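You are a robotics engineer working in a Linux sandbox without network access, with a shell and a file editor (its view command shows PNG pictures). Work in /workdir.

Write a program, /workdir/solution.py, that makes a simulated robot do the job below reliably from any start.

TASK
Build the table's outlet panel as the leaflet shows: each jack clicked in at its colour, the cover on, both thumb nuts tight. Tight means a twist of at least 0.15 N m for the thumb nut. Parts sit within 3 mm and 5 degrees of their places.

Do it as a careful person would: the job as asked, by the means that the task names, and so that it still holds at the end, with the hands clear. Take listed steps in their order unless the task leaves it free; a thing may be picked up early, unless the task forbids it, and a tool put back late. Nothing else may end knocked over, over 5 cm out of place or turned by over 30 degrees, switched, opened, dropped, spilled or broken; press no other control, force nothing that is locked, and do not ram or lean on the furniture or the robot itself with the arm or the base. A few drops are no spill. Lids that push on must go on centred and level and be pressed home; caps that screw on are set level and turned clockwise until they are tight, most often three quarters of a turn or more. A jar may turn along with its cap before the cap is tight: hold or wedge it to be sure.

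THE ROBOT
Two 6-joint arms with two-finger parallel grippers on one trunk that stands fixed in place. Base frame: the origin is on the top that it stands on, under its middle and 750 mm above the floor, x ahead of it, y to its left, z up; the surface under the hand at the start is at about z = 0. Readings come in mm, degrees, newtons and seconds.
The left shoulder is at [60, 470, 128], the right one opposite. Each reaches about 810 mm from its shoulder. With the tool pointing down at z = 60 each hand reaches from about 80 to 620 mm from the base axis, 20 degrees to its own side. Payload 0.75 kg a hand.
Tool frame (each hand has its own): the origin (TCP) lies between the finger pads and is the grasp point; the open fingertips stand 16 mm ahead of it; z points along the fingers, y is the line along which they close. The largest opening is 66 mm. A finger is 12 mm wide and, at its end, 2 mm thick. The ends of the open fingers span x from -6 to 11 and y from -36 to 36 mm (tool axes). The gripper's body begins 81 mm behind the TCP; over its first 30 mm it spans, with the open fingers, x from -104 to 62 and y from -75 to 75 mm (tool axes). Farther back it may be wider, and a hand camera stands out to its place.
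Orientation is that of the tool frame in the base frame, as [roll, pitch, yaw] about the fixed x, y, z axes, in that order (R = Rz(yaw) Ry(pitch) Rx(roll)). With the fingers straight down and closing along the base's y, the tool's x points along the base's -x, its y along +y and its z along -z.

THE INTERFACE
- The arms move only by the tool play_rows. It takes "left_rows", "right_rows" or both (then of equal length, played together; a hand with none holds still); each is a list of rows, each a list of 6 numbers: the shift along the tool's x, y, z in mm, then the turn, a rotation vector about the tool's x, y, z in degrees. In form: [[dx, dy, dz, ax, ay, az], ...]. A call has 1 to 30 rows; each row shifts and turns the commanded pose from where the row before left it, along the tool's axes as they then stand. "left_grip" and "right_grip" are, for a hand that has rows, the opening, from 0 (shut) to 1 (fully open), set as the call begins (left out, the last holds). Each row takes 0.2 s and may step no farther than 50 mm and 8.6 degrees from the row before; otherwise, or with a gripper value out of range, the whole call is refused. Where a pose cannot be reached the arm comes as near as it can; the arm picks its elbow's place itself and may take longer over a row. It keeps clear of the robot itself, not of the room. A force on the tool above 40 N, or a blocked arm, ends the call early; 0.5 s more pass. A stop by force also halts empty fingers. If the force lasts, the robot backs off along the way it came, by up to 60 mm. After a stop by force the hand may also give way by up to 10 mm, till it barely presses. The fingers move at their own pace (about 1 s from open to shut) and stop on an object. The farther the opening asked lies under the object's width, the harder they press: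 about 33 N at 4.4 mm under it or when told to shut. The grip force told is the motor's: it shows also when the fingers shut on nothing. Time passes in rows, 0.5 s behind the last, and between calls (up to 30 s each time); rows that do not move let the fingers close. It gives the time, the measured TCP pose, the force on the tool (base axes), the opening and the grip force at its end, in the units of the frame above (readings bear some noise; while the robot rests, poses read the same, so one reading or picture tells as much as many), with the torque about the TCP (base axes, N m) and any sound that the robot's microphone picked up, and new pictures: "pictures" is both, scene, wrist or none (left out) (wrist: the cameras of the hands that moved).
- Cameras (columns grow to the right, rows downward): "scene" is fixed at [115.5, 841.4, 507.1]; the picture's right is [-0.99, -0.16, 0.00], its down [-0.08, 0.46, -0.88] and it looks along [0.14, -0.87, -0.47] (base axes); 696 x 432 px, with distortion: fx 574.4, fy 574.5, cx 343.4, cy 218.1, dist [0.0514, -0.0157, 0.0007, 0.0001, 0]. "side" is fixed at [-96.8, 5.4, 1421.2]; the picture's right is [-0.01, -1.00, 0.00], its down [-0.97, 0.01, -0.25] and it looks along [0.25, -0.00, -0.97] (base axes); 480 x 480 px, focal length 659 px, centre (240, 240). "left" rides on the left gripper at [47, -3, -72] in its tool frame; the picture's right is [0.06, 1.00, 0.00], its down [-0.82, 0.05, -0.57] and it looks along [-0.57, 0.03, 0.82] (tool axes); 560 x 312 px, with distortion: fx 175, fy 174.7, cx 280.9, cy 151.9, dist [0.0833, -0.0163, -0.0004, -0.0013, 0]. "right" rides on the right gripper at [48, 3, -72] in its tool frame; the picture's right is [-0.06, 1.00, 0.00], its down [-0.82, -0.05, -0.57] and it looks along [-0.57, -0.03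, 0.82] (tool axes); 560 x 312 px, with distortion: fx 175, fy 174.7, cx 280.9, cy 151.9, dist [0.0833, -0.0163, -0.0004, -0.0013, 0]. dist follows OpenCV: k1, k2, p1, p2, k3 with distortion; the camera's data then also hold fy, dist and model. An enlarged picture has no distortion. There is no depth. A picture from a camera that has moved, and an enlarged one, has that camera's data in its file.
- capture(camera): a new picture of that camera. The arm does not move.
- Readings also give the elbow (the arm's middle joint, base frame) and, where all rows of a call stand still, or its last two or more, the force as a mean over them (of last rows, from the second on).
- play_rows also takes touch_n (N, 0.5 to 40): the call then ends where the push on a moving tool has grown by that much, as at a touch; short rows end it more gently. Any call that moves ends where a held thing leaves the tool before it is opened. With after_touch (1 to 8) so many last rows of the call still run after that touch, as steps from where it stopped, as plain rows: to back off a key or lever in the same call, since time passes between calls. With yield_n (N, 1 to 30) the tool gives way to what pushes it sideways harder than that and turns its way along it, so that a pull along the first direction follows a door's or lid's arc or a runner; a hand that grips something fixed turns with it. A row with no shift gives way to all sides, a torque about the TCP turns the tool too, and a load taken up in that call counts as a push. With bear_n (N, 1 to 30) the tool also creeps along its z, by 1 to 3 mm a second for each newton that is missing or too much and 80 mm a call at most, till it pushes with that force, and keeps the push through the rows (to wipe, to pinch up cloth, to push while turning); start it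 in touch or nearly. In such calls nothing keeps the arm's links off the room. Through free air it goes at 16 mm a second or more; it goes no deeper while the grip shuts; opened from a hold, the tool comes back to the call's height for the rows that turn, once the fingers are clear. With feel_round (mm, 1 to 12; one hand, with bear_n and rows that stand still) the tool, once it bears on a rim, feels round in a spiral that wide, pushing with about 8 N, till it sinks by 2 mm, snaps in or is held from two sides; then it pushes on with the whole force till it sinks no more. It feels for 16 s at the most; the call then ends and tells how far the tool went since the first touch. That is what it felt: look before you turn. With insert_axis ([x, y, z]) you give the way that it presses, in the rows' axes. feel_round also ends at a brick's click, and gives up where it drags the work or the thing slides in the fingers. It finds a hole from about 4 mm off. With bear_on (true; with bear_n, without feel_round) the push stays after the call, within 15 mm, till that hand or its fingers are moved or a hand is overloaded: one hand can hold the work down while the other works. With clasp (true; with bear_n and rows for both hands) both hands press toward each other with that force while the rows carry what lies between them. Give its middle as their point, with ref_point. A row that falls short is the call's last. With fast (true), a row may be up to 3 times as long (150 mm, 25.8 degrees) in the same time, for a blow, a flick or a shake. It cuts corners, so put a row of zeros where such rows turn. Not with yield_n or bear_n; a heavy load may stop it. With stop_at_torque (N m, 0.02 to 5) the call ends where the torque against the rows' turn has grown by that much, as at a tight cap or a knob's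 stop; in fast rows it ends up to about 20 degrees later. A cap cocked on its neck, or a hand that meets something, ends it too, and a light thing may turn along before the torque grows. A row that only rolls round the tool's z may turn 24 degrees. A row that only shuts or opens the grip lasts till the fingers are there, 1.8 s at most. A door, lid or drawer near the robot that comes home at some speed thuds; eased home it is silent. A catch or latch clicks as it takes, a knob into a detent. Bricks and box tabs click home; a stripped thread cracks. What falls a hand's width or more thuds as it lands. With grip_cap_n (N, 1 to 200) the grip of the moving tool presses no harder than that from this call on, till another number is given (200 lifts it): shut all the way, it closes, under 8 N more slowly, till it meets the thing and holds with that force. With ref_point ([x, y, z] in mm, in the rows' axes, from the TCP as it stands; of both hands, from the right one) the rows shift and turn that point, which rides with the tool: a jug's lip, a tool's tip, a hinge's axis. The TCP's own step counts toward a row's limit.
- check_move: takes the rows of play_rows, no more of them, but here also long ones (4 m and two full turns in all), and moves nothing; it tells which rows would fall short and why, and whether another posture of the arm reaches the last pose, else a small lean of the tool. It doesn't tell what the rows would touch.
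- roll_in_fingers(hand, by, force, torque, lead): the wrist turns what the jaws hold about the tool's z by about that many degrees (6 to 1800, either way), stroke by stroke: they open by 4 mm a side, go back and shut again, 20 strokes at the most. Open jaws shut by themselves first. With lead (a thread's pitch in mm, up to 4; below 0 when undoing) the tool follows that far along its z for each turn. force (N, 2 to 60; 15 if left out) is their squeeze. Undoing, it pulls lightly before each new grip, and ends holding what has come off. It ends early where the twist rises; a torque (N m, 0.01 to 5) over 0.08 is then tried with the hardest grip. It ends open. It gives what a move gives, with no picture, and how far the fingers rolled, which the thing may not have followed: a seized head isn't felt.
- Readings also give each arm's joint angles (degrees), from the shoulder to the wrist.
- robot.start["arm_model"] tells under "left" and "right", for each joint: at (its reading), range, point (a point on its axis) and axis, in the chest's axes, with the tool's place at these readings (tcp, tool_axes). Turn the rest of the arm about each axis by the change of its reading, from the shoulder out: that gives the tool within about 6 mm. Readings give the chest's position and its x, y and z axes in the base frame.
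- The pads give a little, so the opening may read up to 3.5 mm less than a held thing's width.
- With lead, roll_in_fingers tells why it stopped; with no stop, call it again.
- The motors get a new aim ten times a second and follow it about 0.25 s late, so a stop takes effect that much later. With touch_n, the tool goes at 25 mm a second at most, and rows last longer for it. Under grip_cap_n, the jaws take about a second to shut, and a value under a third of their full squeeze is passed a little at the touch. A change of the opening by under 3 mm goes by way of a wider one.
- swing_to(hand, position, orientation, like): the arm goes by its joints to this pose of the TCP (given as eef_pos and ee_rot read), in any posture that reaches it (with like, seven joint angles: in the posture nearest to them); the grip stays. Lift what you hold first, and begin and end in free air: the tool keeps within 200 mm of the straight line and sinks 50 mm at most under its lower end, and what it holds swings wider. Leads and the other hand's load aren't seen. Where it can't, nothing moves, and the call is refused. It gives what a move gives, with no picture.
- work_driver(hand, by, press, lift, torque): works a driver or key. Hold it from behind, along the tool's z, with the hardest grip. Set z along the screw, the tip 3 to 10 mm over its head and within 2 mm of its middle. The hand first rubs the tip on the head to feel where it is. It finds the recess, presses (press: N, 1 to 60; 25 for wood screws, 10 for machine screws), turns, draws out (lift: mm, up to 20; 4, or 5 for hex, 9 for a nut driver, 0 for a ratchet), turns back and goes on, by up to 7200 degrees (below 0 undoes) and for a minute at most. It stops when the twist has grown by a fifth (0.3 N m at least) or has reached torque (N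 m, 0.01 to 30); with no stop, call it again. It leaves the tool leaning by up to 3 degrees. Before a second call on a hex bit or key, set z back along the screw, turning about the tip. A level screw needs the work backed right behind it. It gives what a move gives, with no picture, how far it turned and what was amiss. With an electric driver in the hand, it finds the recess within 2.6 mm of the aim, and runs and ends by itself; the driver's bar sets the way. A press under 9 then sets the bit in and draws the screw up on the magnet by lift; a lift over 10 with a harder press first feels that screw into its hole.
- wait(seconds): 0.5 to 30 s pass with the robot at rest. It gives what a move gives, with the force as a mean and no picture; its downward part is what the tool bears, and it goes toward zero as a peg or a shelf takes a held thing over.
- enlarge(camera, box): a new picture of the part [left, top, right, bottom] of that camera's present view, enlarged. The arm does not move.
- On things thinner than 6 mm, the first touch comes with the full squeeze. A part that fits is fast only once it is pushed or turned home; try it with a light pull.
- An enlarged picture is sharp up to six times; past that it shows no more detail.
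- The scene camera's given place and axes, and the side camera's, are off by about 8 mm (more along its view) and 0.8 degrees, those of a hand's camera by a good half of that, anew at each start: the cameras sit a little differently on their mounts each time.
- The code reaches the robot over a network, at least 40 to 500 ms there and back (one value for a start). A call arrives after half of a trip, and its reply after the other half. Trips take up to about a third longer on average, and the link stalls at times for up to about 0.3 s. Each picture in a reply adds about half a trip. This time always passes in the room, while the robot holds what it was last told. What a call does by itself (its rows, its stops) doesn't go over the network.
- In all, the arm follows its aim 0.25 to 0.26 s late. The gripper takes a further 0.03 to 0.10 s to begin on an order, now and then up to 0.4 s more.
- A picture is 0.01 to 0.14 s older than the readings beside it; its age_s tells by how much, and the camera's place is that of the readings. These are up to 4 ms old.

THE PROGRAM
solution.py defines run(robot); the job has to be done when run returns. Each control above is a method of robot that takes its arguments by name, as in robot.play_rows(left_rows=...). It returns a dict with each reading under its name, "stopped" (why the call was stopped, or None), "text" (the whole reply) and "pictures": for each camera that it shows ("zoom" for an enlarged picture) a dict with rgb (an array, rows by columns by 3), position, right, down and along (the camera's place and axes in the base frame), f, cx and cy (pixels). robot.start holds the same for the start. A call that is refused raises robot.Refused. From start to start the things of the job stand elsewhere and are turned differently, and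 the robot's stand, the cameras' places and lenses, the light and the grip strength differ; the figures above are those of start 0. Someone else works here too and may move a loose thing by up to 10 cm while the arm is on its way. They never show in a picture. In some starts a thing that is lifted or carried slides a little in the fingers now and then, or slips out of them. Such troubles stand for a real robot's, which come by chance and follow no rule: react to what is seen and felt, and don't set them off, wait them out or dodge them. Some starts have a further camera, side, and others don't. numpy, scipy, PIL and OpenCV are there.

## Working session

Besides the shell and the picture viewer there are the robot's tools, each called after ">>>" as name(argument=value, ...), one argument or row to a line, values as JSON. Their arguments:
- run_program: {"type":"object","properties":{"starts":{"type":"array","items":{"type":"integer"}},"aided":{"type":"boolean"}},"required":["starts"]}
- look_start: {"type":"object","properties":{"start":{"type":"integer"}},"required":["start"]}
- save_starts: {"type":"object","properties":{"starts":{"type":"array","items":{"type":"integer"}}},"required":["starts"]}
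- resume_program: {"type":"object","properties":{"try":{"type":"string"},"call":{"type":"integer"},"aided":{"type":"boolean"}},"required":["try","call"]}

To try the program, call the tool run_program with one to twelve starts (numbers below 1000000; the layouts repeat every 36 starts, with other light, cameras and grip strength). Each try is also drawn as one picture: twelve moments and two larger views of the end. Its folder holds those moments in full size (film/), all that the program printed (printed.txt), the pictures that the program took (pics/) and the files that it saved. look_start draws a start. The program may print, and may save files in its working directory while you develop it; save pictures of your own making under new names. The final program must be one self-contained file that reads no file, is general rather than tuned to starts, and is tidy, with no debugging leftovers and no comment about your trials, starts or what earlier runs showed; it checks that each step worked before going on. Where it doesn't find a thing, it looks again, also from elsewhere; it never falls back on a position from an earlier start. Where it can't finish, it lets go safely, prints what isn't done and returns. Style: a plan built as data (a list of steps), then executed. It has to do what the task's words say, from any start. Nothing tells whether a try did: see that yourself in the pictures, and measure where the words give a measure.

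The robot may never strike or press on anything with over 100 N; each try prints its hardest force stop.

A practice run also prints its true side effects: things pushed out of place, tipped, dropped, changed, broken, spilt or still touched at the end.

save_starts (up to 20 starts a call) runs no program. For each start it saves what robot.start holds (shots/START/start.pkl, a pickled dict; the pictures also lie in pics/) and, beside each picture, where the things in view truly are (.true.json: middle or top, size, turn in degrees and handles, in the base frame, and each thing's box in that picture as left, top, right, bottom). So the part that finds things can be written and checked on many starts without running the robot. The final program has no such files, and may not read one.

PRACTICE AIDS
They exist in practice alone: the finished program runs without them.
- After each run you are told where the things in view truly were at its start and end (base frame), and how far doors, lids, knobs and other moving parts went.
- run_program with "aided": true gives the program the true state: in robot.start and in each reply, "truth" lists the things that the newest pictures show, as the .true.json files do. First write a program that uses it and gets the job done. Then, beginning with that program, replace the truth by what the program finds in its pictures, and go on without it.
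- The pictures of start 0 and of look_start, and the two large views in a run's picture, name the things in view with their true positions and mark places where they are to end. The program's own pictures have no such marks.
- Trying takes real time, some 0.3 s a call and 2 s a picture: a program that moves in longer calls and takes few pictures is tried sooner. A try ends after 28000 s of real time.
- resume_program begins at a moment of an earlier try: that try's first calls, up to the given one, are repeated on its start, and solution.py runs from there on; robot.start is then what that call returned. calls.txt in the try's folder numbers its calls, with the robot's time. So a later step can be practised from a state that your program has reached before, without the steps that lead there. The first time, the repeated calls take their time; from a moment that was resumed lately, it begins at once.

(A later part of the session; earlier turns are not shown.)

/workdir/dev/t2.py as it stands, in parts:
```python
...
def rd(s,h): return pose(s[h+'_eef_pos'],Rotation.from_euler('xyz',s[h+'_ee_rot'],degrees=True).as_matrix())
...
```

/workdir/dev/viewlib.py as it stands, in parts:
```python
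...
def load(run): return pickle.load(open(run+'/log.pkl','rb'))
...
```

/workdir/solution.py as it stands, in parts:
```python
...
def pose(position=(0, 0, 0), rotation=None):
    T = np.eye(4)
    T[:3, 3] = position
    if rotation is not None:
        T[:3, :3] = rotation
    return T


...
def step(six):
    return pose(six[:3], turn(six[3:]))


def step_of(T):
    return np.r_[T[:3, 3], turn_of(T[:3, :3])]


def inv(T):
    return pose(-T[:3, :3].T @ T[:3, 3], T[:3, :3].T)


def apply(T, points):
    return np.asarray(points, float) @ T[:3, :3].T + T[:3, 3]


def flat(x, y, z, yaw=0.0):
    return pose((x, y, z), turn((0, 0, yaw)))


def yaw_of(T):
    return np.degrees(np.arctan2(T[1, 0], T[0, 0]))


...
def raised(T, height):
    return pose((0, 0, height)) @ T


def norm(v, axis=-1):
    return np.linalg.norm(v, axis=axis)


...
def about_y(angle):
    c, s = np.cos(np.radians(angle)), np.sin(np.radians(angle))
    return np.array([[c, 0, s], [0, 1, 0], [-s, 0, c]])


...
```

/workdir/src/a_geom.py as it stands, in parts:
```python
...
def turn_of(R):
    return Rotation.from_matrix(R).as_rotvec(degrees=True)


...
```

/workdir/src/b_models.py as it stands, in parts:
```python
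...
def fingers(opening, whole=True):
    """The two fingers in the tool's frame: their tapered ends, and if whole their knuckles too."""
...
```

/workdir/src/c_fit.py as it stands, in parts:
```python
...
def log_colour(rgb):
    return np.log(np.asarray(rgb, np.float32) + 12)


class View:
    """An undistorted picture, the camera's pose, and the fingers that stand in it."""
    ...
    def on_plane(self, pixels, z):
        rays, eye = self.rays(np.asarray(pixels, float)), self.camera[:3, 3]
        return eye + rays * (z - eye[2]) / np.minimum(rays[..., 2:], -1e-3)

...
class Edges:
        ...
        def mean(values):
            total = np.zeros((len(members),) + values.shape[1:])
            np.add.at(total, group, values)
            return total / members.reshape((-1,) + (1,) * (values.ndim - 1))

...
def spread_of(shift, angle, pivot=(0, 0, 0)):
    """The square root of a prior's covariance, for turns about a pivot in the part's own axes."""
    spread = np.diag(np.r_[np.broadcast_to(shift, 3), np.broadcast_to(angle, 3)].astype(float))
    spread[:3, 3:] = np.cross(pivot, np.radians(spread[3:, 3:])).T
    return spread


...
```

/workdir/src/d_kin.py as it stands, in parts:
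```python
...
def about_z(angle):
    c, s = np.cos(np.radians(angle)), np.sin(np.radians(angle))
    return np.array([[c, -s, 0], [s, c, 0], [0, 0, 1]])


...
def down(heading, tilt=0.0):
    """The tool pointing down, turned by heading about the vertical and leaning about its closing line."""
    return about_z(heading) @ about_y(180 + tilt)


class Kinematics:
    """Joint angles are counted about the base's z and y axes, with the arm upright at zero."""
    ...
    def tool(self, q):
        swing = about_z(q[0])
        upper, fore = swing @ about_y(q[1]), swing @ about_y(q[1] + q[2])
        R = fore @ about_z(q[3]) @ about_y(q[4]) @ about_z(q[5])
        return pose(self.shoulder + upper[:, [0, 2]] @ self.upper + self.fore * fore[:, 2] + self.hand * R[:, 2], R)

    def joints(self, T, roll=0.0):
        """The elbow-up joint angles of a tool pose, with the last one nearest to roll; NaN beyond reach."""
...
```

```bash
cd /workdir/dev; cat > t12.py <<'E'
from t2 import *
L=load('/workdir/runs/007_start0'); K={h:Kinematics(st,h) for h in('left','right')}
for h,tag,q,r in L[:20]+L[56:76]:
    T=K[h].tool(q); R=rd(r,h)
    print(tag,r['time_s'],q,np.array(r[h+'_joint angles'])[J]*[-1,1,1,-1,1,-1],K[h].joints(R,q[5])-np.array(r[h+'_joint angles'])[J]*[-1,1,1,-1,1,-1],R[:3,3]-T[:3,3],turn_of(R[:3,:3]@T[:3,:3].T))
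E
python3 t12.py 2>&1 | sed 's/  */ /g'
```

```text
swing 1.9 [-54.58 45.36 36.35 -0. 98.29 35.42] [-54.4 45.7 37.3 -0.2 98.5 35.2] [ 0.05 -0.02 -0.02 -0.04 -0.07 -0.09] [-0.6 3.3 -7.9] [1. 1. 0.51]
step 3.0 [-53.97 46.55 39.07 -1.73 96.42 33.76] [-54.1 47. 39.4 -1.6 96.4 34. ] [-0.04 -0.1 0.14 0.06 -0.12 -0.1 ] [-1.42 0.34 -5.86] [ 0.66 0.26 -0.28]
step 4.1 [-53.81 46.69 39.09 -2.03 96.38 33.5 ] [-54.1 47.3 39.4 -1.7 96.5 33.9] [ 0.05 -0.07 0. -0.07 -0.02 -0.05] [-2.06 0.35 -6.79] [ 0.9 0.35 -0.58]
step 5.1 [-53.77 46.84 39.29 -2.15 96.22 33.47] [-53.9 47.4 39.4 -2.1 96.4 33.8] [-0.05 0. 0.06 -0.03 -0.14 0.03] [-1.87 -0.31 -6.21] [ 0.6 0.43 -0.54]
step 6.1 [-53.74 46.96 39.53 -2.37 96.08 33.13] [-53.9 47.8 39.4 -2.2 96.5 33.5] [-0.04 -0.02 0.08 -0.06 -0.1 0.02] [-2.03 0.16 -7.57] [ 0.92 0.56 -0.6 ]
step 7.2 [-53.57 47.09 39.76 -2.62 95.93 33.06] [-53.7 47.9 39.6 -2.6 96.3 33.4] [ 0. 0. -0.01 0.03 -0.06 -0.06] [-1.42 0.09 -6.92] [ 0.78 0.53 -0.43]
step 8.2 [-53.63 46.6 39.11 1.43 96.6 34.03] [-53.7 47.9 39.3 1.2 96.9 33.9] [ 0.02 -0.02 0.09 -0.05 -0.12 -0.03] [ -2.31 0.74 -13.66] [1.24 1.24 0.1 ]
step 9.3 [-53.53 46.67 39.26 1.74 96.51 33.81] [-53.7 47.9 39.1 1.5 97. 33.9] [ 0.03 0.02 -0.01 -0.05 -0.04 -0.08] [ -2.82 -0.25 -11.09] [ 1.06 1.14 -0.17]
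step 10.5 [-53.5 46.81 39.54 1.84 96.2 33.77] [-53.6 47.9 39.1 1.5 96.9 33.9] [-0.01 -0.07 0.15 -0.02 -0.15 -0.02] [-2.68 -0.27 -8.22] [ 0.81 1.05 -0.23]
step 11.6 [-53.44 46.85 39.7 2.12 96.1 33.73] [-53.5 47.9 39.2 2. 96.7 33.8] [-0.02 0.02 0.03 -0.08 -0.07 -0.08] [-1.64 -0.3 -7.75] [ 0.77 0.83 -0.07]
step 12.6 [-53.36 46.89 39.75 2.34 95.99 33.49] [-53.5 48. 39.2 2. 96.7 33.8] [-0.03 -0.04 -0.01 0.06 -0.05 -0.07] [-2.66 -0.79 -7.29] [ 0.77 0.94 -0.4 ]
wait 15.3 [-53.36 46.89 39.75 2.34 95.99 33.49] [-53.5 48. 39.2 2. 96.7 33.8] [ 0.05 0.01 -0.07 -0.03 0.02 -0.11] [-2.36 -0.49 -7.49] [ 0.77 1.04 -0.29]
step 16.3 [-53.91 44.31 39.1 1.53 96.14 33.82] [-53.8 46.8 39.6 1.6 96.2 33.7] [-0.03 0.04 -0.1 -0.02 0.01 0.01] [ -0.22 1.93 -26.45] [2.46 1.72 0.2 ]
step 17.4 [-53.83 44.19 39.44 1.86 95.97 33.55] [-53.8 46.5 39.6 1.7 96.2 33.7] [-0.02 0.05 -0.1 -0.06 0.02 0.02] [ -1.32 0.54 -22.95] [ 2.02 1.76 -0.19]
step 18.4 [-53.73 44.1 39.72 2.02 95.71 33.29] [-53.8 46.4 39.6 1.9 96.3 33.5] [-0.03 0.01 0.04 0.04 -0.15 0.05] [ -1.82 0.46 -21.75] [ 2.11 1.65 -0.35]
step 19.5 [-53.57 44.07 39.98 2.34 95.37 33.27] [-53.6 46.1 40.5 2. 95.3 33.6] [ 0.02 0.04 -0.07 -0.06 -0.03 -0.12] [ -1.93 0.06 -22.32] [ 1.71 1.77 -0.26]
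step 20.6 [-53.42 43.9 40.32 2.41 95.03 32.95] [-53.6 46.1 40.5 2.3 95.3 33.4] [ 0. -0.12 0.18 -0. -0.11 -0.01] [ -2.81 0.17 -21.93] [ 2.03 1.66 -0.62]
step 21.7 [-55.76 46.62 34.63 -1.65 96.76 33.3 ] [-55.1 46.9 35.8 -1.2 96.8 32.8] [-0.01 -0.04 0.02 -0.05 -0.11 0.04] [ 4.69 6.82 -8.55] [1.34 0.46 1.16]
step 23.1 [-55.78 46.76 34.41 -1.68 96.5 33.27] [-55.2 47.4 34.9 -1.4 96.9 32.9] [ 0.01 -0.01 0.07 -0.1 -0.08 -0.06] [ 3.86 5.72 -9.19] [1.34 0.72 1.05]
step 24.2 [-55.91 46.85 34.09 -1.72 96.2 33.23] [-55.2 47.5 34.7 -1.5 96.6 32.9] [-0.06 -0.01 0.07 0.01 -0.05 -0.03] [ 4.31 6.53 -10.05] [1.51 0.78 1.04]
swing 70.5 [-32.91 10.62 93.31 0. 76.07 -32.91] [-32.9 12.2 93.4 -0. 76.2 -32.3] [-0.04 -0.07 0.04 0.01 -0.11 -0.14] [ -0.6 0.1 -11.3] [ 0.91 1.4 -0.51]
step 71.6 [-32.29 11.34 90.63 -1.95 74.4 -31.64] [-32.6 12.1 91.6 -1.6 74.6 -31.9] [-0.04 -0.03 0.02 0.06 -0.06 -0.04] [ -4.81 1.64 -10.66] [ 1.33 1.38 -0.15]
step 72.6 [-32.19 11.35 90.38 -2.2 74.17 -31.42] [-32.4 12.1 91.1 -2.1 74.6 -31.5] [-0.03 0.03 -0.06 -0.01 0.01 0.01] [-4.55 1.08 -9.43] [ 1.09 1.56 -0.21]
step 73.7 [-32.16 11.4 90.17 -2.35 73.82 -31.09] [-32.4 12.1 90.9 -2.2 74.1 -31.3] [ 0.01 -0.01 0.05 0.06 -0.07 -0.11] [-4.02 1.42 -9.39] [1.06 1.34 0.04]
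step 74.7 [-32.13 11.51 89.92 -2.42 73.7 -30.84] [-32.4 12.1 90.8 -2.3 73.8 -31.2] [ 0.03 -0.01 0.12 0.05 -0.14 -0.05] [-4.31 1.23 -9.69] [0.95 1.25 0.13]
step 75.8 [-31.97 11.57 89.82 -2.71 73.48 -30.66] [-32.2 12.1 90.7 -2.7 73.7 -30.7] [ 0.02 0.04 -0. 0.02 0.02 -0.05] [-4.78 1.2 -9.03] [ 0.91 1.42 -0.14]
step 76.9 [-31.89 9.88 90.49 -1.13 77.61 -34.38] [-31.9 11.3 90.7 -1.3 77.1 -34. ] [-0.07 0.01 0.08 0.03 -0.03 -0.09] [ 0.48 -1.56 -11.72] [ 0.51 1.06 -0.33]
step 78.0 [-31.84 9.75 90.26 -1.39 77.66 -34.52] [-31.9 11.1 90.8 -1.3 77.4 -34.4] [-0.04 -0.03 0.08 0.06 -0.06 0.03] [ -1. 0.42 -12.72] [ 0.99 1.3 -0.26]
step 79.0 [-31.74 9.67 90.22 -1.47 77.99 -34.59] [-31.9 11.1 90.8 -1.2 77.8 -34.6] [-0.04 -0.04 0.08 -0.04 -0.1 0.01] [ -1.42 0.13 -13.44] [ 1.12 1.38 -0.24]
step 80.1 [-31.59 9.52 90.07 -1.65 78.28 -34.83] [-31.7 11.1 90.8 -1.6 78.2 -34.6] [ 0.06 -0.09 0.08 -0.02 -0.09 -0.01] [ -2. 0.98 -14.85] [ 1.14 1.78 -0.26]
step 81.2 [-31.44 9.39 89.83 -1.97 78.57 -34.91] [-31.6 11. 90.6 -1.7 78.6 -34.8] [-0.06 0.02 -0.06 0.11 -0.03 -0.05] [ -2.08 1.01 -15.43] [ 1.54 1.8 -0.34]
wait 83.8 [-31.44 9.39 89.83 -1.97 78.57 -34.91] [-31.6 10.9 90.4 -1.7 78.6 -34.8] [ 0.02 0.05 -0.04 0. 0.02 -0.06] [ -1.48 0.81 -14.03] [ 1.35 1.69 -0.24]
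step 84.8 [-32.02 11.37 96.07 -1.11 77.07 -34.29] [-32. 11.6 96.2 -1.3 77.3 -34.5] [-0.01 0.05 -0.09 0.02 0.05 -0.09] [-1.25 0.22 -1.97] [0.2 0.58 0.35]
step 85.9 [-31.85 11.42 96.37 -1.19 77.29 -34.63] [-32. 11.6 96.7 -1.1 77.1 -34.5] [-0.06 0.06 0.01 0.1 -0.05 -0.09] [-1.24 -0.13 -3.29] [ 0.33 0.19 -0.31]
step 86.9 [-31.72 11.59 96.58 -1.54 77.58 -34.91] [-32. 11.8 96.8 -1.5 77.3 -34.5] [-0.03 0.02 0.07 -0.01 -0.06 -0.11] [-1.39 -1.47 -2.99] [ 0.09 0.15 -0.61]
step 88.0 [-31.56 11.71 96.72 -1.73 77.68 -35.18] [-31.9 11.9 96.9 -1.5 77.4 -35.1] [-0.04 0.03 -0.09 -0.02 0.06 -0.01] [-0.81 -1.63 -2.04] [ 0.22 -0.02 -0.52]
step 89.1 [-31.52 11.81 96.91 -1.97 77.95 -35.24] [-31.7 12.1 96.9 -1.8 77.9 -35.1] [ 0.03 0.04 -0.04 0.02 -0.01 -0.04] [ 0.16 -0.47 -1.97] [ 0.26 0.08 -0.3 ]
step 90.2 [-34. 11.64 90.87 -1.62 74.51 -31.56] [-34. 12.1 91.9 -1.6 74.7 -31.7] [ 0.03 -0.06 0.08 0.01 -0.03 -0.06] [-4.47 3.49 -8.72] [0.95 1.37 0.22]
step 91.2 [-34.05 11.77 90.62 -1.71 74.17 -31.32] [-34. 12.1 91.5 -1.6 74. -31.4] [ 0.01 -0.01 0. 0.02 -0.06 -0.06] [-2.19 2.54 -6.99] [0.64 0.74 0.18]
step 92.4 [-34.15 11.92 90.44 -1.89 74.07 -31.25] [-34.2 12.1 91.4 -1.6 74. -31.4] [ 0.01 0.03 -0. 0.02 -0. -0.06] [-3.07 2.92 -6.69] [0.86 0.76 0.1 ]
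```

```bash
cd /workdir/dev; cat > t12.py <<'E'
from t2 import *
L=load('/workdir/runs/007_start1'); K={h:Kinematics(st,h) for h in('left','right')}
for h,tag,q,r in L[:24]:
    T=K[h].tool(q); R=rd(r,h); jr=np.array(r[h+'_joint angles'])[J]*[-1,1,1,-1,1,-1]
    print(tag,r['time_s'],q[[1,2,4]],jr[[1,2,4]],(K[h].joints(R,q[5])-jr)[[1,2,4]],r[h+'_eef_pos'],r[h+'_elbow'],r[h+'_force'])
E
python3 t12.py 2>&1 | sed 's/  */ /g'
```

```text
swing 1.8 [45.35 36.35 98.3 ] [45.8 37.2 98.1] [-0.14 0.22 -0.1 ] [379.6, 22.1, 131.6] [207.6, 263.1, 294.8] [-12.1, 18.5, -5.1]
step 2.8 [46.53 39.07 96.43] [46.8 39.4 96.7] [ 0.08 -0.16 0.03] [377.5, 22.0, 110.6] [213.5, 259.3, 293.0] [-2.0, 1.7, 3.5]
step 3.8 [46.68 39.09 96.4 ] [47.7 38.7 97.1] [-0.02 0.09 -0.05] [377.7, 22.1, 105.2] [214.0, 257.8, 288.3] [-10.2, 13.3, -2.8]
step 4.8 [46.83 39.29 96.24] [47.8 39.5 96.4] [-0.09 0.12 -0.08] [377.7, 22.3, 100.6] [214.0, 257.8, 288.3] [6.4, -8.7, 4.8]
step 5.8 [46.95 39.53 96.09] [47.8 39.6 96.3] [-0.11 0.11 -0.1 ] [377.3, 21.8, 100.4] [214.0, 257.8, 288.3] [-4.3, 4.5, -0.4]
step 6.8 [47.07 39.76 95.94] [47.8 39.9 96.1] [ 0.03 -0.06 -0.04] [376.9, 21.5, 98.4] [217.3, 259.9, 285.9] [4.7, -6.8, 3.5]
step 7.8 [46.59 39.11 96.62] [47.8 40. 96.3] [-0.04 0.12 -0.13] [387.9, 31.1, 97.6] [212.2, 258.7, 286.8] [1.3, -1.7, -2.0]
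step 8.7 [46.65 39.25 96.52] [47.8 39. 97.2] [-0.08 0.08 -0.04] [389.0, 32.0, 103.4] [214.6, 256.5, 285.0] [-11.5, 17.0, -4.5]
step 9.7 [46.8 39.53 96.21] [47.8 39.1 96.8] [-0. -0. -0.01] [389.8, 31.1, 102.5] [215.5, 259.9, 284.3] [3.6, -4.7, 4.4]
step 10.7 [46.84 39.7 96.12] [47.8 39.2 96.8] [-0.04 0.14 -0.11] [391.1, 32.6, 101.6] [216.1, 255.6, 283.8] [4.5, -6.8, 3.6]
step 11.7 [46.88 39.75 96. ] [47.8 39.9 96. ] [-0.05 0.21 -0.17] [392.5, 33.0, 97.7] [216.1, 255.6, 283.8] [7.5, -9.8, 2.5]
wait 14.2 [46.88 39.75 96. ] [47.8 40. 95.9] [-0.01 0.11 -0.03] [392.5, 33.2, 97.3] [216.1, 255.6, 283.8] [6.0, -8.0, 2.6]
step 15.2 [44.3 39.1 96.16] [46.7 39.6 96.3] [-0.07 0.09 -0.09] [389.6, 30.2, 110.6] [212.7, 260.6, 289.7] [1.0, -2.1, -5.5]
step 16.2 [44.18 39.44 95.99] [46.6 39.3 96.3] [-0.14 0.25 -0.15] [389.8, 29.5, 112.9] [212.7, 260.6, 289.7] [17.3, -23.5, 3.5]
step 17.2 [44.09 39.72 95.72] [46.1 40.3 95.5] [-0.17 0.23 -0.21] [389.9, 29.5, 112.9] [212.5, 260.4, 292.0] [17.6, -23.5, 2.4]
step 18.1 [44.06 39.98 95.38] [46. 40.6 95.2] [-0.02 0.06 -0.03] [391.2, 30.5, 111.8] [210.1, 261.8, 294.1] [13.4, -18.7, 1.1]
step 19.1 [43.88 40.32 95.04] [46. 40.6 95.2] [-0.03 0.01 0.03] [392.6, 31.6, 112.2] [210.2, 264.7, 296.5] [9.6, -13.4, -1.5]
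step 20.1 [46.61 34.63 96.77] [46.5 36.7 96. ] [-0.09 0.06 0.02] [370.4, 5.0, 127.8] [205.6, 257.8, 291.2] [-7.3, 10.2, -0.4]
step 21.1 [46.74 34.41 96.51] [47.3 35.1 96.6] [-0.1 0.26 -0.14] [371.9, 3.1, 127.4] [209.0, 253.2, 290.5] [-11.4, 18.5, -5.2]
step 22.1 [46.84 34.08 96.22] [47.4 34.8 96.4] [-0.06 0.16 -0.12] [372.5, 1.4, 128.2] [207.6, 255.0, 289.3] [-7.8, 11.2, -1.7]
step 23.0 [46.92 33.75 96.11] [47.6 34.3 96.2] [-0.05 0.08 -0.08] [372.7, -1.1, 129.2] [207.6, 255.0, 289.3] [3.2, -3.1, 2.4]
step 24.0 [46.97 33.68 95.9 ] [47.5 34.4 96.1] [ 0.11 -0.12 0.04] [372.7, -1.3, 129.1] [207.6, 255.0, 289.3] [-10.1, 16.6, -4.6]
wait 26.6 [46.97 33.68 95.9 ] [47.6 34.3 96.1] [ 0. 0. -0.02] [372.7, -1.5, 129.1] [209.0, 253.2, 286.1] [-7.6, 13.4, -3.5]
step 27.6 [46.54 34.07 96.86] [47.7 35.5 96.2] [-0.22 0.43 -0.24] [398.8, 22.1, 121.7] [216.1, 257.5, 286.1] [13.3, -17.4, 3.0]
```

```bash
cd /workdir
cat > src/e_arm.py <<'E'
# ---------------------------------------------------------------- moving an arm

FULL_OPENING = 66.0
NEAR_BOX = (130, 25, 430, 192)
RUN_UP = np.array([0.5, 0, 0, 0.9, 0, 0.9])


class Trouble(Exception):
    """A step did not work out."""


class Arm:
    """One arm with its camera. Poses are those of the real fingers; q holds the angles that are read."""

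    def __init__(self, robot, hand):
        self.robot, self.hand, self.kin = robot, hand, Kinematics(robot.start, hand)
        self.q = np.zeros(6)
        self.read(robot.start)
        picture = robot.start["pictures"][hand]
        axes = Rotation.from_matrix(np.c_[picture["right"], picture["down"], picture["along"]])
        self.mount = inv(self.kin.tool(self.q)) @ pose(picture["position"], axes.as_matrix())
        self.errors = np.zeros(14)
        self.aim, self.wish, self.way, self.trim = self.q.copy(), self.q.copy(), np.ones(6), np.zeros(6)
        self.synced = False

    def read(self, reply):
        self.reply = reply
        R = Rotation.from_euler("xyz", reply[self.hand + "_ee_rot"], degrees=True).as_matrix()
        self.q = self.kin.joints(pose(reply[self.hand + "_eef_pos"], R))
        self.opening = reply[self.hand + "_opening"]
        return reply

    def bend(self, q, errors):
        """How far the links stand from their motors: fixed offsets, and sag under the arm's weight."""
        fore = np.sin(np.radians(q[1] + q[2]))
        return errors[:6] + [0, errors[6] * (np.sin(np.radians(q[1])) + 0.7 * fore - 1), errors[7] * (fore - 1), 0, 0, 0]

    def tool_at(self, q, errors=None):
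        errors = self.errors if errors is None else errors
        return self.kin.tool(q + self.bend(q, errors)) @ step(errors[8:])

    @property
    def tool(self):
        return self.tool_at(self.q)

    def joints_for(self, T, roll=0.0):
        links = self.kin.joints(T @ inv(step(self.errors[8:])), roll + self.errors[5])
        return links - self.bend(links - self.bend(links, self.errors), self.errors)

    def lag(self, q, way):
        """How far the aim must lead each joint, against friction and weight, when it goes this way."""
        out = norm((self.kin.tool(q) @ [0, 0, -self.kin.hand, 1])[:2] - self.kin.shoulder[:2])
        return self.trim + np.where(way > 0, [0.12, 0.1 - 0.001 * out, -0.12, 0.18, 0.15, 0.15],
                                    [-0.12, 0.2 - 0.004 * out, -0.8, -0.18, -0.22, -0.15])

    def between(self, a, b, pace):
        """Joint angles on the way from a to b, round the shoulder, pace millimetres apart."""
        A, B = self.kin.tool(a), self.kin.tool(b)
        rounds = [(T[0, 3] - self.kin.shoulder[0]) + 1j * (T[1, 3] - self.kin.shoulder[1]) for T in (A, B)]
        swing = np.angle(rounds[1] / rounds[0])
        length = max(norm(B[:3, 3] - A[:3, 3]), abs(swing) * np.abs(rounds).max(),
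                     5.5 * abs(b[5] - a[5] - (b[0] - a[0])), 5.5 * norm(turn_of(A[:3, :3].T @ B[:3, :3])))
        path = []
        for s in np.linspace(0, 1, int(length / pace) + 2)[1:-1]:
            at = (abs(rounds[0]) + s * (abs(rounds[1]) - abs(rounds[0]))) * np.exp(1j * (np.angle(rounds[0]) + s * swing))
            z = (1 - s) * about_z(np.degrees(s * swing)) @ A[:3, 2] + s * about_z(np.degrees((s - 1) * swing)) @ B[:3, 2]
            x = np.cross([0, 1, 0], z)
            R = np.c_[x / norm(x), np.cross(z, x) / norm(x) / norm(z), z / norm(z)]
            q = self.kin.joints(pose((*(self.kin.shoulder[:2] + (at.real, at.imag)), A[2, 3] + s * (B[2, 3] - A[2, 3])), R))
            plain = a + s * (b - a)
            path.append(plain if np.isnan(q).any() else np.r_[q[:5], plain[5]])
        return path + [b]

    def follow(self, *legs, opening=None, **options):
        """Plays legs of (joint angles, pace), with the aim led ahead of the joints' friction."""
        rows = []
        for goal, pace in legs:
            if np.isnan(goal).any():
                raise Trouble("a pose is out of reach")
        for goal, pace in legs:
            for q in self.between(self.wish, goal, pace):
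                self.way = np.where(abs(q - self.wish) > 1e-3, np.sign(q - self.wish), self.way)
                aim = np.clip(q + self.lag(q, self.way), self.kin.low + 0.3, self.kin.high - 0.3)
                whole = step_of(inv(self.kin.tool(self.aim)) @ self.kin.tool(aim))
                parts = int(max(norm(whole[:3]) / 48, norm(whole[3:]) / 8.3)) + 1
                stops = [self.kin.tool(s) for s in np.linspace(self.aim, aim, parts + 1)]
                rows += [step_of(inv(A) @ B).tolist() for A, B in zip(stops, stops[1:])]
                self.aim, self.wish = aim, q
        if opening is not None:
            options[self.hand + "_grip"] = float(np.clip(opening / FULL_OPENING, 0, 1))
        for first in range(0, len(rows), 30):
            reply = self.read(self.robot.play_rows(**{self.hand + "_rows": rows[first:first + 30]}, **options))
            if reply["stopped"] or "out of reach" in reply["text"]:
                self.lose_aim()
                return reply["stopped"] or "out of reach"
        return None

    def lose_aim(self):
        self.aim, self.wish, self.synced = self.q.copy(), self.q.copy(), False

    def sync(self):
        """Tells the robot the aim outright, after calls that moved it by themselves."""
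        T = self.kin.tool(self.aim)
        self.read(self.robot.swing_to(hand=self.hand, position=T[:3, 3].tolist(), like=self.reply[self.hand + "_joint angles"],
                                      orientation=Rotation.from_matrix(T[:3, :3]).as_euler("xyz", degrees=True).tolist()))
        self.synced = True

    def picture(self, box=NEAR_BOX):
        picture = self.robot.enlarge(camera=self.hand, box=[float(b) for b in box])["pictures"]["zoom"]
        return View(picture, self.tool @ self.mount, [(fingers(self.opening), self.tool)])
E
cat > dev/logger.py <<'E'
import pickle, time, traceback
np.set_printoptions(suppress=True,linewidth=200,precision=2)
LOG=[]
class Proxy:
    def __init__(s,r): s.r=r; s.start=r.start; s.Refused=r.Refused; s.n=0; s.t=0
    def __getattr__(s,name):
        f=getattr(s.r,name)
        def g(**k):
            r=f(**k); s.n+=1; s.t=r.get('time_s',s.t)
            LOG.append(('call',s.n,name,k,r))
            return r
        return g
def save(): pickle.dump(LOG,open('log.pkl','wb'))
E
cat > dev/e5.py <<'E'
def run(robot):
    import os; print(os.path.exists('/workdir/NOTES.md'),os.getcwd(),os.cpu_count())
    robot=Proxy(robot)
    for h,s in (('left',1),('right',-1)):
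        a=Arm(robot,h); a.sync()
        for P,psi,tilt in (([380,s*20,100],-90*s,0),([390,s*120,100],-90*s,0),([380,s*20,100],-90*s,-15)):
            T=pose(P,down(psi,tilt)); a.follow((a.joints_for(raised(T,60)),45))
            for pace in (4,10):
              a.trim[:]=0; E=[]
              for i in range(6):
                G=pose(np.array(P)+np.r_[np.random.randn(2)*.7,0],T[:3,:3]); g=a.joints_for(G)
                a.follow((a.joints_for(raised(G,40))-RUN_UP,15),(a.joints_for(raised(G,28)),5),(g,pace))
                e=a.tool[:3,3]-G[:3,3]; er=turn_of(a.tool[:3,:3]@G[:3,:3].T); dq=g-a.q
                a.follow((a.joints_for(raised(G,-6)),3))
                e2=a.tool[:3,3]-G[:3,3]+[0,0,6]
                a.trim+=dq*(1 if i==0 else .6); E.append(np.r_[e,er,e2-e])
              E=np.array(E); print(h,P,tilt,pace,'first',E[0,:3],'rms',np.sqrt((E[1:,:6]**2).mean(0)),'cont',E[:,6:].mean(0),E[:,6:].std(0),'trim',a.trim)
        a.follow((a.joints_for(pose([330,470*s,200],down(0))),45))
    save()
E
cat src/[a-e]_*.py dev/logger.py dev/e5.py > solution.py; python3 -c "
import sys; sys.path.insert(0,'dev')
from t2 import *
K=Kinematics(st,'left')
print(K.joints(pose([380,20,100],down(-90,0))),K.joints(pose([380,20,100],down(-90,-15))))"
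```

```text
[-54.58  44.31  45.96  -0.    89.73  35.42] [-51.22  33.57  66.45 -10.03  68.49  41.52]
```

>>> run_program(
  starts=[0,1],
)

```text
start 0: the program ran to its end; ended at 328 s after 154 calls; force stops 0; side effects: none; picture: runs/008_start0/film.png
truly, at the start (base frame, mm): outlet chassis middle [400.0, -20.0, 27.0], turned -90.0 degrees; mains module middle [543.0, 322.0, 18.0], turned -81.0 degrees; jack carrier middle [387.0, 261.0, 23.0], turned 64.0 degrees; video module middle [452.0, 313.0, 23.0], turned -106.0 degrees; jack carrier middle [139.0, 112.0, 18.0], turned 36.0 degrees; fuse module middle [163.0, 190.0, 18.0], turned 130.0 degrees; mains module middle [515.0, 40.0, 18.0], turned -129.0 degrees; blank module middle [218.0, 239.0, 18.0], turned -10.0 degrees; charger module middle [222.0, 321.0, 18.0], turned 55.0 degrees; barrier middle [300.0, 230.0, 21.0], turned -90.0 degrees; end block middle [245.0, -172.0, 16.0], turned 2.0 degrees; end block middle [470.0, -350.0, 21.0], turned -68.0 degrees; outlet cover middle [303.0, -12.0, 12.0], turned -90.0 degrees; data jack middle [300.0, -351.0, 18.0], turned -90.0 degrees; data jack middle [272.0, -262.0, 18.0], turned -147.0 degrees; data jack middle [217.0, -386.0, 13.0], turned 95.0 degrees
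truly, at the end (base frame, mm): outlet chassis middle [400.0, -20.0, 27.0], turned -90.0 degrees; mains module middle [543.0, 322.0, 18.0], turned -81.0 degrees; jack carrier middle [387.0, 261.0, 23.0], turned 64.0 degrees; video module middle [452.0, 313.0, 23.0], turned -106.0 degrees; jack carrier middle [139.0, 112.0, 18.0], turned 36.0 degrees; fuse module middle [163.0, 190.0, 18.0], turned 130.0 degrees; mains module middle [515.0, 40.0, 18.0], turned -129.0 degrees; blank module middle [218.0, 239.0, 18.0], turned -10.0 degrees; charger module middle [222.0, 321.0, 18.0], turned 55.0 degrees; barrier middle [300.0, 230.0, 21.0], turned -90.0 degrees; end block middle [245.0, -172.0, 16.0], turned 2.0 degrees; end block middle [470.0, -350.0, 21.0], turned -68.0 degrees; outlet cover middle [303.0, -12.0, 12.0], turned -90.0 degrees; data jack middle [300.0, -351.0, 18.0], turned -90.0 degrees; data jack middle [272.0, -262.0, 18.0], turned -147.0 degrees; data jack middle [217.0, -386.0, 13.0], turned 95.0 degrees
True /workdir/runs/008_start0 2
left [380, 20, 100] 0 4 first [ 0.12 -0.51 -1.8 ] rms [0.96 0.92 2.48 0.24 0.16 0.13] cont [0.43 0.02 0.52] [0.51 0.38 1.28] trim [-0.12 -0.44  0.8  -0.03 -0.43 -0.02]
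left [380, 20, 100] 0 10 first [1.43 0.12 0.7 ] rms [0.73 0.77 1.35 0.04 0.24 0.16] cont [ 0.33  0.37 -1.22] [0.41 0.72 1.98] trim [-0.18 -0.76  1.11  0.03 -0.7  -0.1 ]
left [390, 120, 100] 0 4 first [ 1.33 -0.86  2.2 ] rms [0.34 0.47 0.42 0.   0.15 0.12] cont [-0.03  0.3   0.05] [0.58 0.54 0.68] trim [-0.07 -0.25  0.72  0.07 -0.39 -0.04]
left [390, 120, 100] 0 10 first [ 1.64 -1.29  1.8 ] rms [0.49 0.35 0.6  0.12 0.15 0.17] cont [ 0.12  0.07 -0.18] [0.19 0.22 0.46] trim [-0.11 -0.58  1.3   0.09 -0.72  0.05]
left [380, 20, 100] -15 4 first [ 3.08 -2.72  2.4 ] rms [0.42 0.48 1.16 0.2  0.07 0.06] cont [-0.15  0.68 -0.43] [0.35 0.3  0.6 ] trim [-0.12 -0.75  1.58  0.02 -0.85  0.1 ]
left [380, 20, 100] -15 10 first [ 4.14 -1.63  1.6 ] rms [0.49 0.15 0.84 0.08 0.09 0.18] cont [-0.1   0.03 -0.08] [0.31 0.36 0.65] trim [-0.31 -1.03  2.24 -0.   -1.33  0.17]
right [380, -20, 100] 0 4 first [0.   1.04 0.7 ] rms [0.67 0.55 1.12 0.12 0.12 0.09] cont [-0.33  0.33 -0.9 ] [0.31 0.36 1.62] trim [-0.08 -0.15  0.31  0.04 -0.09 -0.1 ]
right [380, -20, 100] 0 10 first [ 0.07  0.58 -0.7 ] rms [0.64 0.58 1.41 0.11 0.16 0.17] cont [-0.38  0.48 -0.63] [0.38 0.52 1.4 ] trim [-0.01 -0.5   1.09 -0.06 -0.61  0.03]
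right [390, -120, 100] 0 4 first [1.26 1.59 2.2 ] rms [1.02 0.43 0.38 0.13 0.18 0.16] cont [-0.28  0.2  -0.08] [0.48 0.48 0.36] trim [ 0.09 -0.58  1.29 -0.19 -0.72  0.19]
right [390, -120, 100] 0 10 first [2.64 3.7  1.4 ] rms [0.71 0.68 0.97 0.09 0.14 0.16] cont [-0.17 -0.02 -0.22] [0.39 0.36 0.38] trim [ 0.02 -0.57  1.42 -0.02 -0.62  0.16]
right [380, -20, 100] -15 4 first [2.36 2.81 1.5 ] rms [1.06 0.48 0.44 0.1  0.11 0.29] cont [-0.25 -0.1   0.15] [0.25 0.41 0.47] trim [ 0.16 -1.14  2.18 -0.22 -0.95 -0.05]
right [380, -20, 100] -15 10 first [4.16 3.9  0.4 ] rms [0.79 0.43 0.81 0.1  0.18 0.16] cont [-0.13  0.08  0.38] [0.46 0.52 0.67] trim [ 0.09 -1.2   2.29 -0.12 -0.87 -0.16]

start 1: the program ran to its end; ended at 316 s after 154 calls; force stops 0; side effects: none; picture: runs/008_start1/film.png
truly, at the start (base frame, mm): outlet chassis middle [430.0, -27.0, 27.0], turned -82.0 degrees; mains module middle [453.0, 347.0, 23.0], turned 22.0 degrees; jack carrier middle [527.0, 248.0, 18.0], turned 90.0 degrees; video module middle [552.0, 353.0, 18.0], turned 28.0 degrees; jack carrier middle [368.0, 357.0, 23.0], turned 34.0 degrees; fuse module middle [156.0, 217.0, 18.0], turned -96.0 degrees; mains module middle [380.0, 230.0, 23.0], turned -90.0 degrees; blank module middle [290.0, 350.0, 23.0], turned 92.0 degrees; charger module middle [162.0, 158.0, 18.0], turned -51.0 degrees; barrier middle [300.0, 230.0, 21.0], turned -90.0 degrees; end block middle [432.0, -260.0, 21.0], turned -76.0 degrees; end block middle [324.0, -465.0, 16.0], turned 154.0 degrees; outlet cover middle [290.0, -11.0, 12.0], turned -93.0 degrees; data jack middle [189.0, -244.0, 13.0], turned -30.0 degrees; data jack middle [271.0, -251.0, 18.0], turned -49.0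 degrees; data jack middle [127.0, -317.0, 13.0], turned -74.0 degrees
truly, at the end (base frame, mm): outlet chassis middle [430.0, -27.0, 27.0], turned -82.0 degrees; mains module middle [453.0, 347.0, 23.0], turned 22.0 degrees; jack carrier middle [527.0, 248.0, 18.0], turned 90.0 degrees; video module middle [552.0, 353.0, 18.0], turned 28.0 degrees; jack carrier middle [368.0, 357.0, 23.0], turned 34.0 degrees; fuse module middle [156.0, 217.0, 18.0], turned -96.0 degrees; mains module middle [380.0, 230.0, 23.0], turned -90.0 degrees; blank module middle [290.0, 350.0, 23.0], turned 92.0 degrees; charger module middle [162.0, 158.0, 18.0], turned -51.0 degrees; barrier middle [300.0, 230.0, 21.0], turned -90.0 degrees; end block middle [432.0, -260.0, 21.0], turned -76.0 degrees; end block middle [324.0, -465.0, 16.0], turned 154.0 degrees; outlet cover middle [290.0, -11.0, 12.0], turned -93.0 degrees; data jack middle [189.0, -244.0, 13.0], turned -30.0 degrees; data jack middle [271.0, -251.0, 18.0], turned -49.0 degrees; data jack middle [127.0, -317.0, 13.0], turned -74.0 degrees
True /workdir/runs/008_start1 2
left [380, 20, 100] 0 4 first [ 0.2   0.01 -0.2 ] rms [0.6  0.56 2.04 0.26 0.11 0.08] cont [ 0.47  0.03 -0.37] [0.37 0.42 2.52] trim [-0.03 -0.41  0.48 -0.09 -0.16  0.01]
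left [380, 20, 100] 0 10 first [ 1.25 -0.63 -2.8 ] rms [0.32 0.62 1.2  0.12 0.14 0.19] cont [ 0.15  0.03 -0.47] [0.19 0.43 1.43] trim [-0.2  -0.52  0.87 -0.02 -0.51 -0.09]
left [390, 120, 100] 0 4 first [ 1.83 -0.66  2.6 ] rms [0.65 0.62 0.53 0.14 0.17 0.16] cont [ 0.12 -0.07 -0.32] [0.23 0.42 0.29] trim [-0.2  -0.35  0.91  0.01 -0.4  -0.16]
left [390, 120, 100] 0 10 first [ 3.54 -0.76  2.5 ] rms [0.37 0.44 0.65 0.09 0.17 0.09] cont [0.07 0.22 0.35] [0.39 0.23 0.43] trim [-0.21 -0.42  1.06 -0.13 -0.54 -0.18]
left [380, 20, 100] -15 4 first [3.45 0.47 0.7 ] rms [0.51 0.69 0.53 0.11 0.13 0.1 ] cont [-0.07 -0.02  0.05] [0.42 0.6  0.68] trim [-0.24 -0.82  1.54 -0.17 -0.78  0.28]
left [380, 20, 100] -15 10 first [ 4.23 -1.09  0.5 ] rms [0.84 0.83 0.45 0.1  0.13 0.13] cont [ 0.18 -0.17  0.37] [0.18 0.6  0.41] trim [-0.25 -0.93  1.91 -0.12 -1.    0.04]
right [380, -20, 100] 0 4 first [-0.62  0.47 -2.2 ] rms [0.97 0.72 2.18 0.12 0.26 0.1 ] cont [-0.1   0.23  0.2 ] [0.66 0.35 1.81] trim [-0.07 -0.27  0.19 -0.23  0.02  0.1 ]
right [380, -20, 100] 0 10 first [-0.06  0.34 -3.5 ] rms [0.35 0.91 1.41 0.17 0.19 0.13] cont [-0.85  0.53  0.52] [0.24 0.54 2.5 ] trim [-0.14 -0.46  0.74 -0.21 -0.36  0.03]
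right [390, -120, 100] 0 4 first [-1.34  2.53  2.4 ] rms [0.85 0.95 0.63 0.14 0.15 0.08] cont [-0.1   0.18 -0.05] [0.5  0.42 0.48] trim [-0.21 -0.21  0.73 -0.02 -0.35 -0.25]
right [390, -120, 100] 0 10 first [0.67 3.43 2.8 ] rms [0.82 0.52 0.53 0.17 0.13 0.17] cont [-0.37  0.23 -0.63] [0.48 0.55 0.43] trim [-0.11 -0.32  1.   -0.16 -0.64 -0.19]
right [380, -20, 100] -15 4 first [0.73 2.62 1.9 ] rms [0.67 0.35 0.91 0.08 0.16 0.11] cont [ 0.17  0.38 -0.1 ] [0.33 0.36 0.8 ] trim [-0.01 -0.29  0.56 -0.23 -0.13  0.07]
right [380, -20, 100] -15 10 first [0.94 1.08 1.1 ] rms [0.63 0.76 0.53 0.17 0.12 0.12] cont [ 0.18  0.23 -0.07] [0.13 0.21 0.39] trim [ 0.08 -0.35  0.76 -0.45 -0.32  0.25]
```

```bash
cd /workdir; python3 - <<'E'
s=open('src/e_arm.py').read()
s=s.replace('''    def lag(self, q, way):''','''    def reaches(self, q):
        return bool(q[2] > STRAIGHTEST and np.all(q > self.kin.low + 5) and np.all(q < self.kin.high - 5))

    def bearing(self, point):
        x, y = np.asarray(point[:2]) - self.kin.shoulder[:2]
        return np.degrees(np.arctan2(y, x)), np.hypot(x, y)

    def facing(self, point, distance, heading=None, slant=0):
        """Joint angles from which the camera sees the point above the fingers, as steeply as it can."""
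        sight = about_y(-SIGHT_LINE)[:, 2]
        for lean in range(slant, 60, 5):
            R = down(self.bearing(point)[0] if heading is None else heading, SIGHT_LINE - lean)
            q = self.joints_for(pose(point - R @ (self.mount[:3, 3] + distance * sight), R))
            if self.reaches(q):
                return q
        return None

    def lag(self, q, way):''')
s=s.replace('''RUN_UP =''','''WIDE_BOX = (130, 0, 430, 167)
SIGHT_LINE = 12.0
STRAIGHTEST = 36.0
RUN_UP =''')
open('src/e_arm.py','w').write(s)
E
cat > src/f_calib.py <<'E'
# ---------------------------------------------------------------- finding the chassis, and the arms' errors

ERROR_SIZES = np.array([1.5, 1.5, 2, 3.5, 3.5, 3.5, 0.7, 0.7, 1.5, 1.5, 2.5, 0.3, 0.3, 0.3])


def chassis_by_strips(view):
    """The chassis's rough pose from its red and blue label strips, or None."""
    r, g, b = np.moveaxis(log_colour(view.smooth), 2, 0)
    bars = []
    for mask in ((r - g > 0.35) & (abs(g - b) < 0.45 * (r - g)), (b - r > 0.45) & (g > r)):
        mask = cv2.morphologyEx(mask.astype(np.uint8) * view.clear, cv2.MORPH_CLOSE, np.ones((3, 5), np.uint8))
        count, labels, stats, _ = cv2.connectedComponentsWithStats(mask)
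        blobs = [view.on_plane(np.argwhere(labels == k)[:, ::-1], BAY_FLOOR)[:, :2]
                 for k in range(1, count) if stats[k, cv2.CC_STAT_AREA] > 40]
        bars.append([p for p in blobs if 60 < np.ptp(p, axis=0).max() < 230])
    best, size = None, 0
    for red in bars[0]:
        for blue in bars[1]:
            both = np.vstack([red, blue])
            along = np.linalg.svd(both - both.mean(0), full_matrices=False)[2][0]
            along *= np.sign(along @ (blue.mean(0) - red.mean(0)))
            across = np.array([-along[1], along[0]])
            end, begin = np.percentile(red @ along, 99.5), np.percentile(blue @ along, 0.5)
            if -5 < begin - end < 25 and np.std(both @ across) < 7 and len(both) > size:
                middle = along * (end + begin) / 2 + across * (np.mean(both @ across) + 35.9)
                best, size = flat(*middle, 0, np.degrees(np.arctan2(along[1], along[0]))), len(both)
    return best


class Calibration:
    """Solves for the chassis's place and each arm's errors from all views of the chassis and the fingers."""

    def __init__(self, arms):
        self.arms, self.views, self.place = arms, [], None
        self.told = {arm: arm.mount for arm in arms}
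        self.finger_views = {arm: [] for arm in arms}
        self.covariance = np.diag(np.r_[ERROR_SIZES, ERROR_SIZES, 30, 30, 5] ** 2)

    @property
    def chassis(self):
        return flat(*self.place[:2], 0, self.place[2])

    def seen_from(self, arm, q, unknowns):
        errors = unknowns[:28].reshape(2, 14)[self.arms.index(arm)]
        return inv(arm.tool_at(q, errors) @ arm.mount) @ flat(*unknowns[28:30], 0, unknowns[30])

    def unknowns(self):
        return np.r_[self.arms[0].errors, self.arms[1].errors, self.place]

    def doubt(self, arm):
        """The spread of where the chassis may appear to this arm's camera now."""
        now = self.unknowns()
        M = self.seen_from(arm, arm.q, now)
        J = np.array([step_of(inv(M) @ self.seen_from(arm, arm.q, now + e)) for e in 1e-3 * np.eye(31)]).T * 1e3
        floor = spread_of(1.5, 0.4, inv(M)[:3, 3])
        return np.linalg.cholesky(J @ self.covariance @ J.T + floor @ floor.T)

    def add_fingers(self, arm, view):
        sure = len(self.finger_views[arm]) > 1
        T, found, info = fit(view, fingers(arm.opening, False), arm.tool,
                             spread_of(1.5 if sure else 4, 0.4, arm.mount[:3, 3]), searches=2 if sure else 3)
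        if found > 0.5:
            self.finger_views[arm].append((inv(view.camera) @ T, np.linalg.cholesky(info + 1e-6 * np.eye(6)).T))

            def misfit(change):
                mount = self.told[arm] @ step(change)
                parts = [root @ step_of(inv(mount @ F)) for F, root in self.finger_views[arm]]
                return np.concatenate([p / np.sqrt(1 + norm(p) / 6) for p in parts] + [change / [3, 3, 5, 0.5, 0.5, 0.5]])

            arm.mount = self.told[arm] @ step(least_squares(misfit, np.zeros(6)).x)
        return found

    def add_chassis(self, arm, view, T, info):
        M = inv(view.camera) @ T
        floor = spread_of(0.6, 0.15, inv(M)[:3, 3])
        root = np.linalg.inv(np.linalg.cholesky(np.linalg.inv(info + 1e-6 * np.eye(6)) + floor @ floor.T))
        self.views.append((arm, arm.q.copy(), inv(M), root))
        if self.place is None:
            self.place = np.r_[T[:2, 3], yaw_of(T)]

        def misfit(unknowns):
            parts = [root @ step_of(back @ self.seen_from(who, q, unknowns)) for who, q, back, root in self.views]
            return np.concatenate([p / np.sqrt(1 + norm(p) / 5) for p in parts] + [unknowns[:28] / np.tile(ERROR_SIZES, 2)])

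        solved = least_squares(misfit, self.unknowns(), method="lm", xtol=1e-4, ftol=1e-4)
        self.arms[0].errors, self.arms[1].errors, self.place = np.split(solved.x, [14, 28])
        self.covariance = np.linalg.inv(solved.jac.T @ solved.jac)

    def first_look(self, arm):
        """Finds the chassis without knowing this arm's errors."""
        spots = [(370, -70), (430, -150), (320, 0), (450, 30), (300, -200)]
        for spot in ([] if self.place is None else [self.place[:2]]) + spots:
            q = arm.facing(np.r_[spot, 0], 300, heading=0 if arm.bearing(spot)[1] < 540 else None)
            if q is None or arm.follow((q, 45)):
                continue
            view = arm.picture((80, 0, 480, 223))
            rough = chassis_by_strips(view)
            if rough is not None:
                spread = spread_of(4, 0.01) @ np.eye(6)
                turned = spread_of(0.01, (3, 3, 1), (0, -36, 4))
                eye = apply(inv(rough), view.camera[:3, 3])
                nearer = np.r_[0.03 * eye, 0, 0, 0]
                spread = np.linalg.cholesky(0.2 * spread @ spread.T + turned @ turned.T + np.outer(nearer, nearer))
                T, found, info = fit(view, SHAPES["chassis"], rough, spread, searches=4)
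                if found > 0.4:
                    self.add_fingers(arm, view)
                    return self.add_chassis(arm, view, T, info / 10)
        raise Trouble("the chassis was not found")

    def look(self, arm, others=()):
        view = arm.picture()
        T, found, info = fit(view, SHAPES["chassis"], self.chassis, self.doubt(arm), others, searches=3)
        self.add_fingers(arm, view)
        if found > 0.5:
            self.add_chassis(arm, view, T, info)
        return found

    def tour(self, arm):
        """Looks at the chassis with the wrist turned and leaning in several ways."""
        side = 1 if arm.hand == "left" else -1
        for x, height, heading, tilt, opening in ((110, 170, 0, 0, 66), (140, 130, -45, -12, 40), (110, 110, -90, 0, 20),
                                                  (150, 120, -90, 15, 50), (60, 110, -90, -15, 30), (130, 110, 90, 0, 66),
                                                  (100, 130, 45, 10, 10), (150, 110, 0, 0, 66)):
            for outward in (0, 30, 60, 90):
                point = apply(self.chassis, (-side * (x + outward), 0, height))
                q = arm.joints_for(pose(point, down(self.place[2] + 90 + side * heading, tilt)))
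                if arm.reaches(q):
                    arm.follow((q, 45), opening=opening)
                    arm.hold_still()
                    self.look(arm)
                    break
E
python3 - <<'E'
s=open('/workdir/src/e_arm.py').read()
s=s.replace('''    def lose_aim(self):''','''    def hold_still(self, rows=1, opening=None, **options):
        if opening is not None:
            options[self.hand + "_grip"] = float(np.clip(opening / FULL_OPENING, 0, 1))
        return self.read(self.robot.play_rows(**{self.hand + "_rows": [[0.0] * 6] * rows}, **options))

    def park(self):
        self.follow((self.joints_for(pose(self.kin.shoulder + (300, 0, 90), down(0))), 45))

    def lose_aim(self):''')
open('/workdir/src/e_arm.py','w').write(s)
E
cat > dev/e6.py <<'E'
def run(robot):
    robot=Proxy(robot); t0=time.time()
    arms=[Arm(robot,h) for h in('left','right')]
    _fit=fit
    def logfit(view,shape,*a,**k):
        r=_fit(view,shape,*a,**k); LOG.append(('fit',robot.n,[n for n,s in SHAPES.items() if s is shape],view.camera,a[0],r)); return r
    globals()['fit']=logfit
    cal=Calibration(arms)
    try:
        for a in arms: a.sync()
        arms[0].park()
        for a in arms[::-1]:
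            cal.first_look(a); cal.tour(a); a.park()
        print(' '.join('%.2f'%e[5][1] for e in LOG if e[0]=='fit' and e[2]),'|',' '.join('%.1f'%e[5][1] for e in LOG if e[0]=='fit' and not e[2]))
        print(cal.place,'t',robot.t,round(time.time()-t0),round(time.process_time()))
        LOG.append(('cal',cal.place,[(a.errors,a.mount) for a in arms],[(a.hand,q,b,r) for a,q,b,r in cal.views]))
        for a,s in zip(arms,(1,-1)):
            a.sync()
            spots=[(170,-15),(170,-70),(360,-75),(360,-45),(360,-10),(540,-10),(540,-33),(550,-55),(540,-77)]
            if s<0: spots=[(170,80),(170,30),(360,20),(540,15)]+spots
            for r,az in spots:
                P=np.r_[a.kin.shoulder[:2]+about_z(az*s)[:2,0]*r,20]
                a.follow((a.facing(P,300),45)); v=a.picture(WIDE_BOX); LOG.append(('view','survey',robot.n,a.hand,a.q.copy(),a.opening,v.camera,a.tool))
            a.park()
    except Exception: traceback.print_exc()
    save()
E
cat src/[a-f]_*.py dev/logger.py dev/e6.py > solution.py
```

```text
(no output)
```

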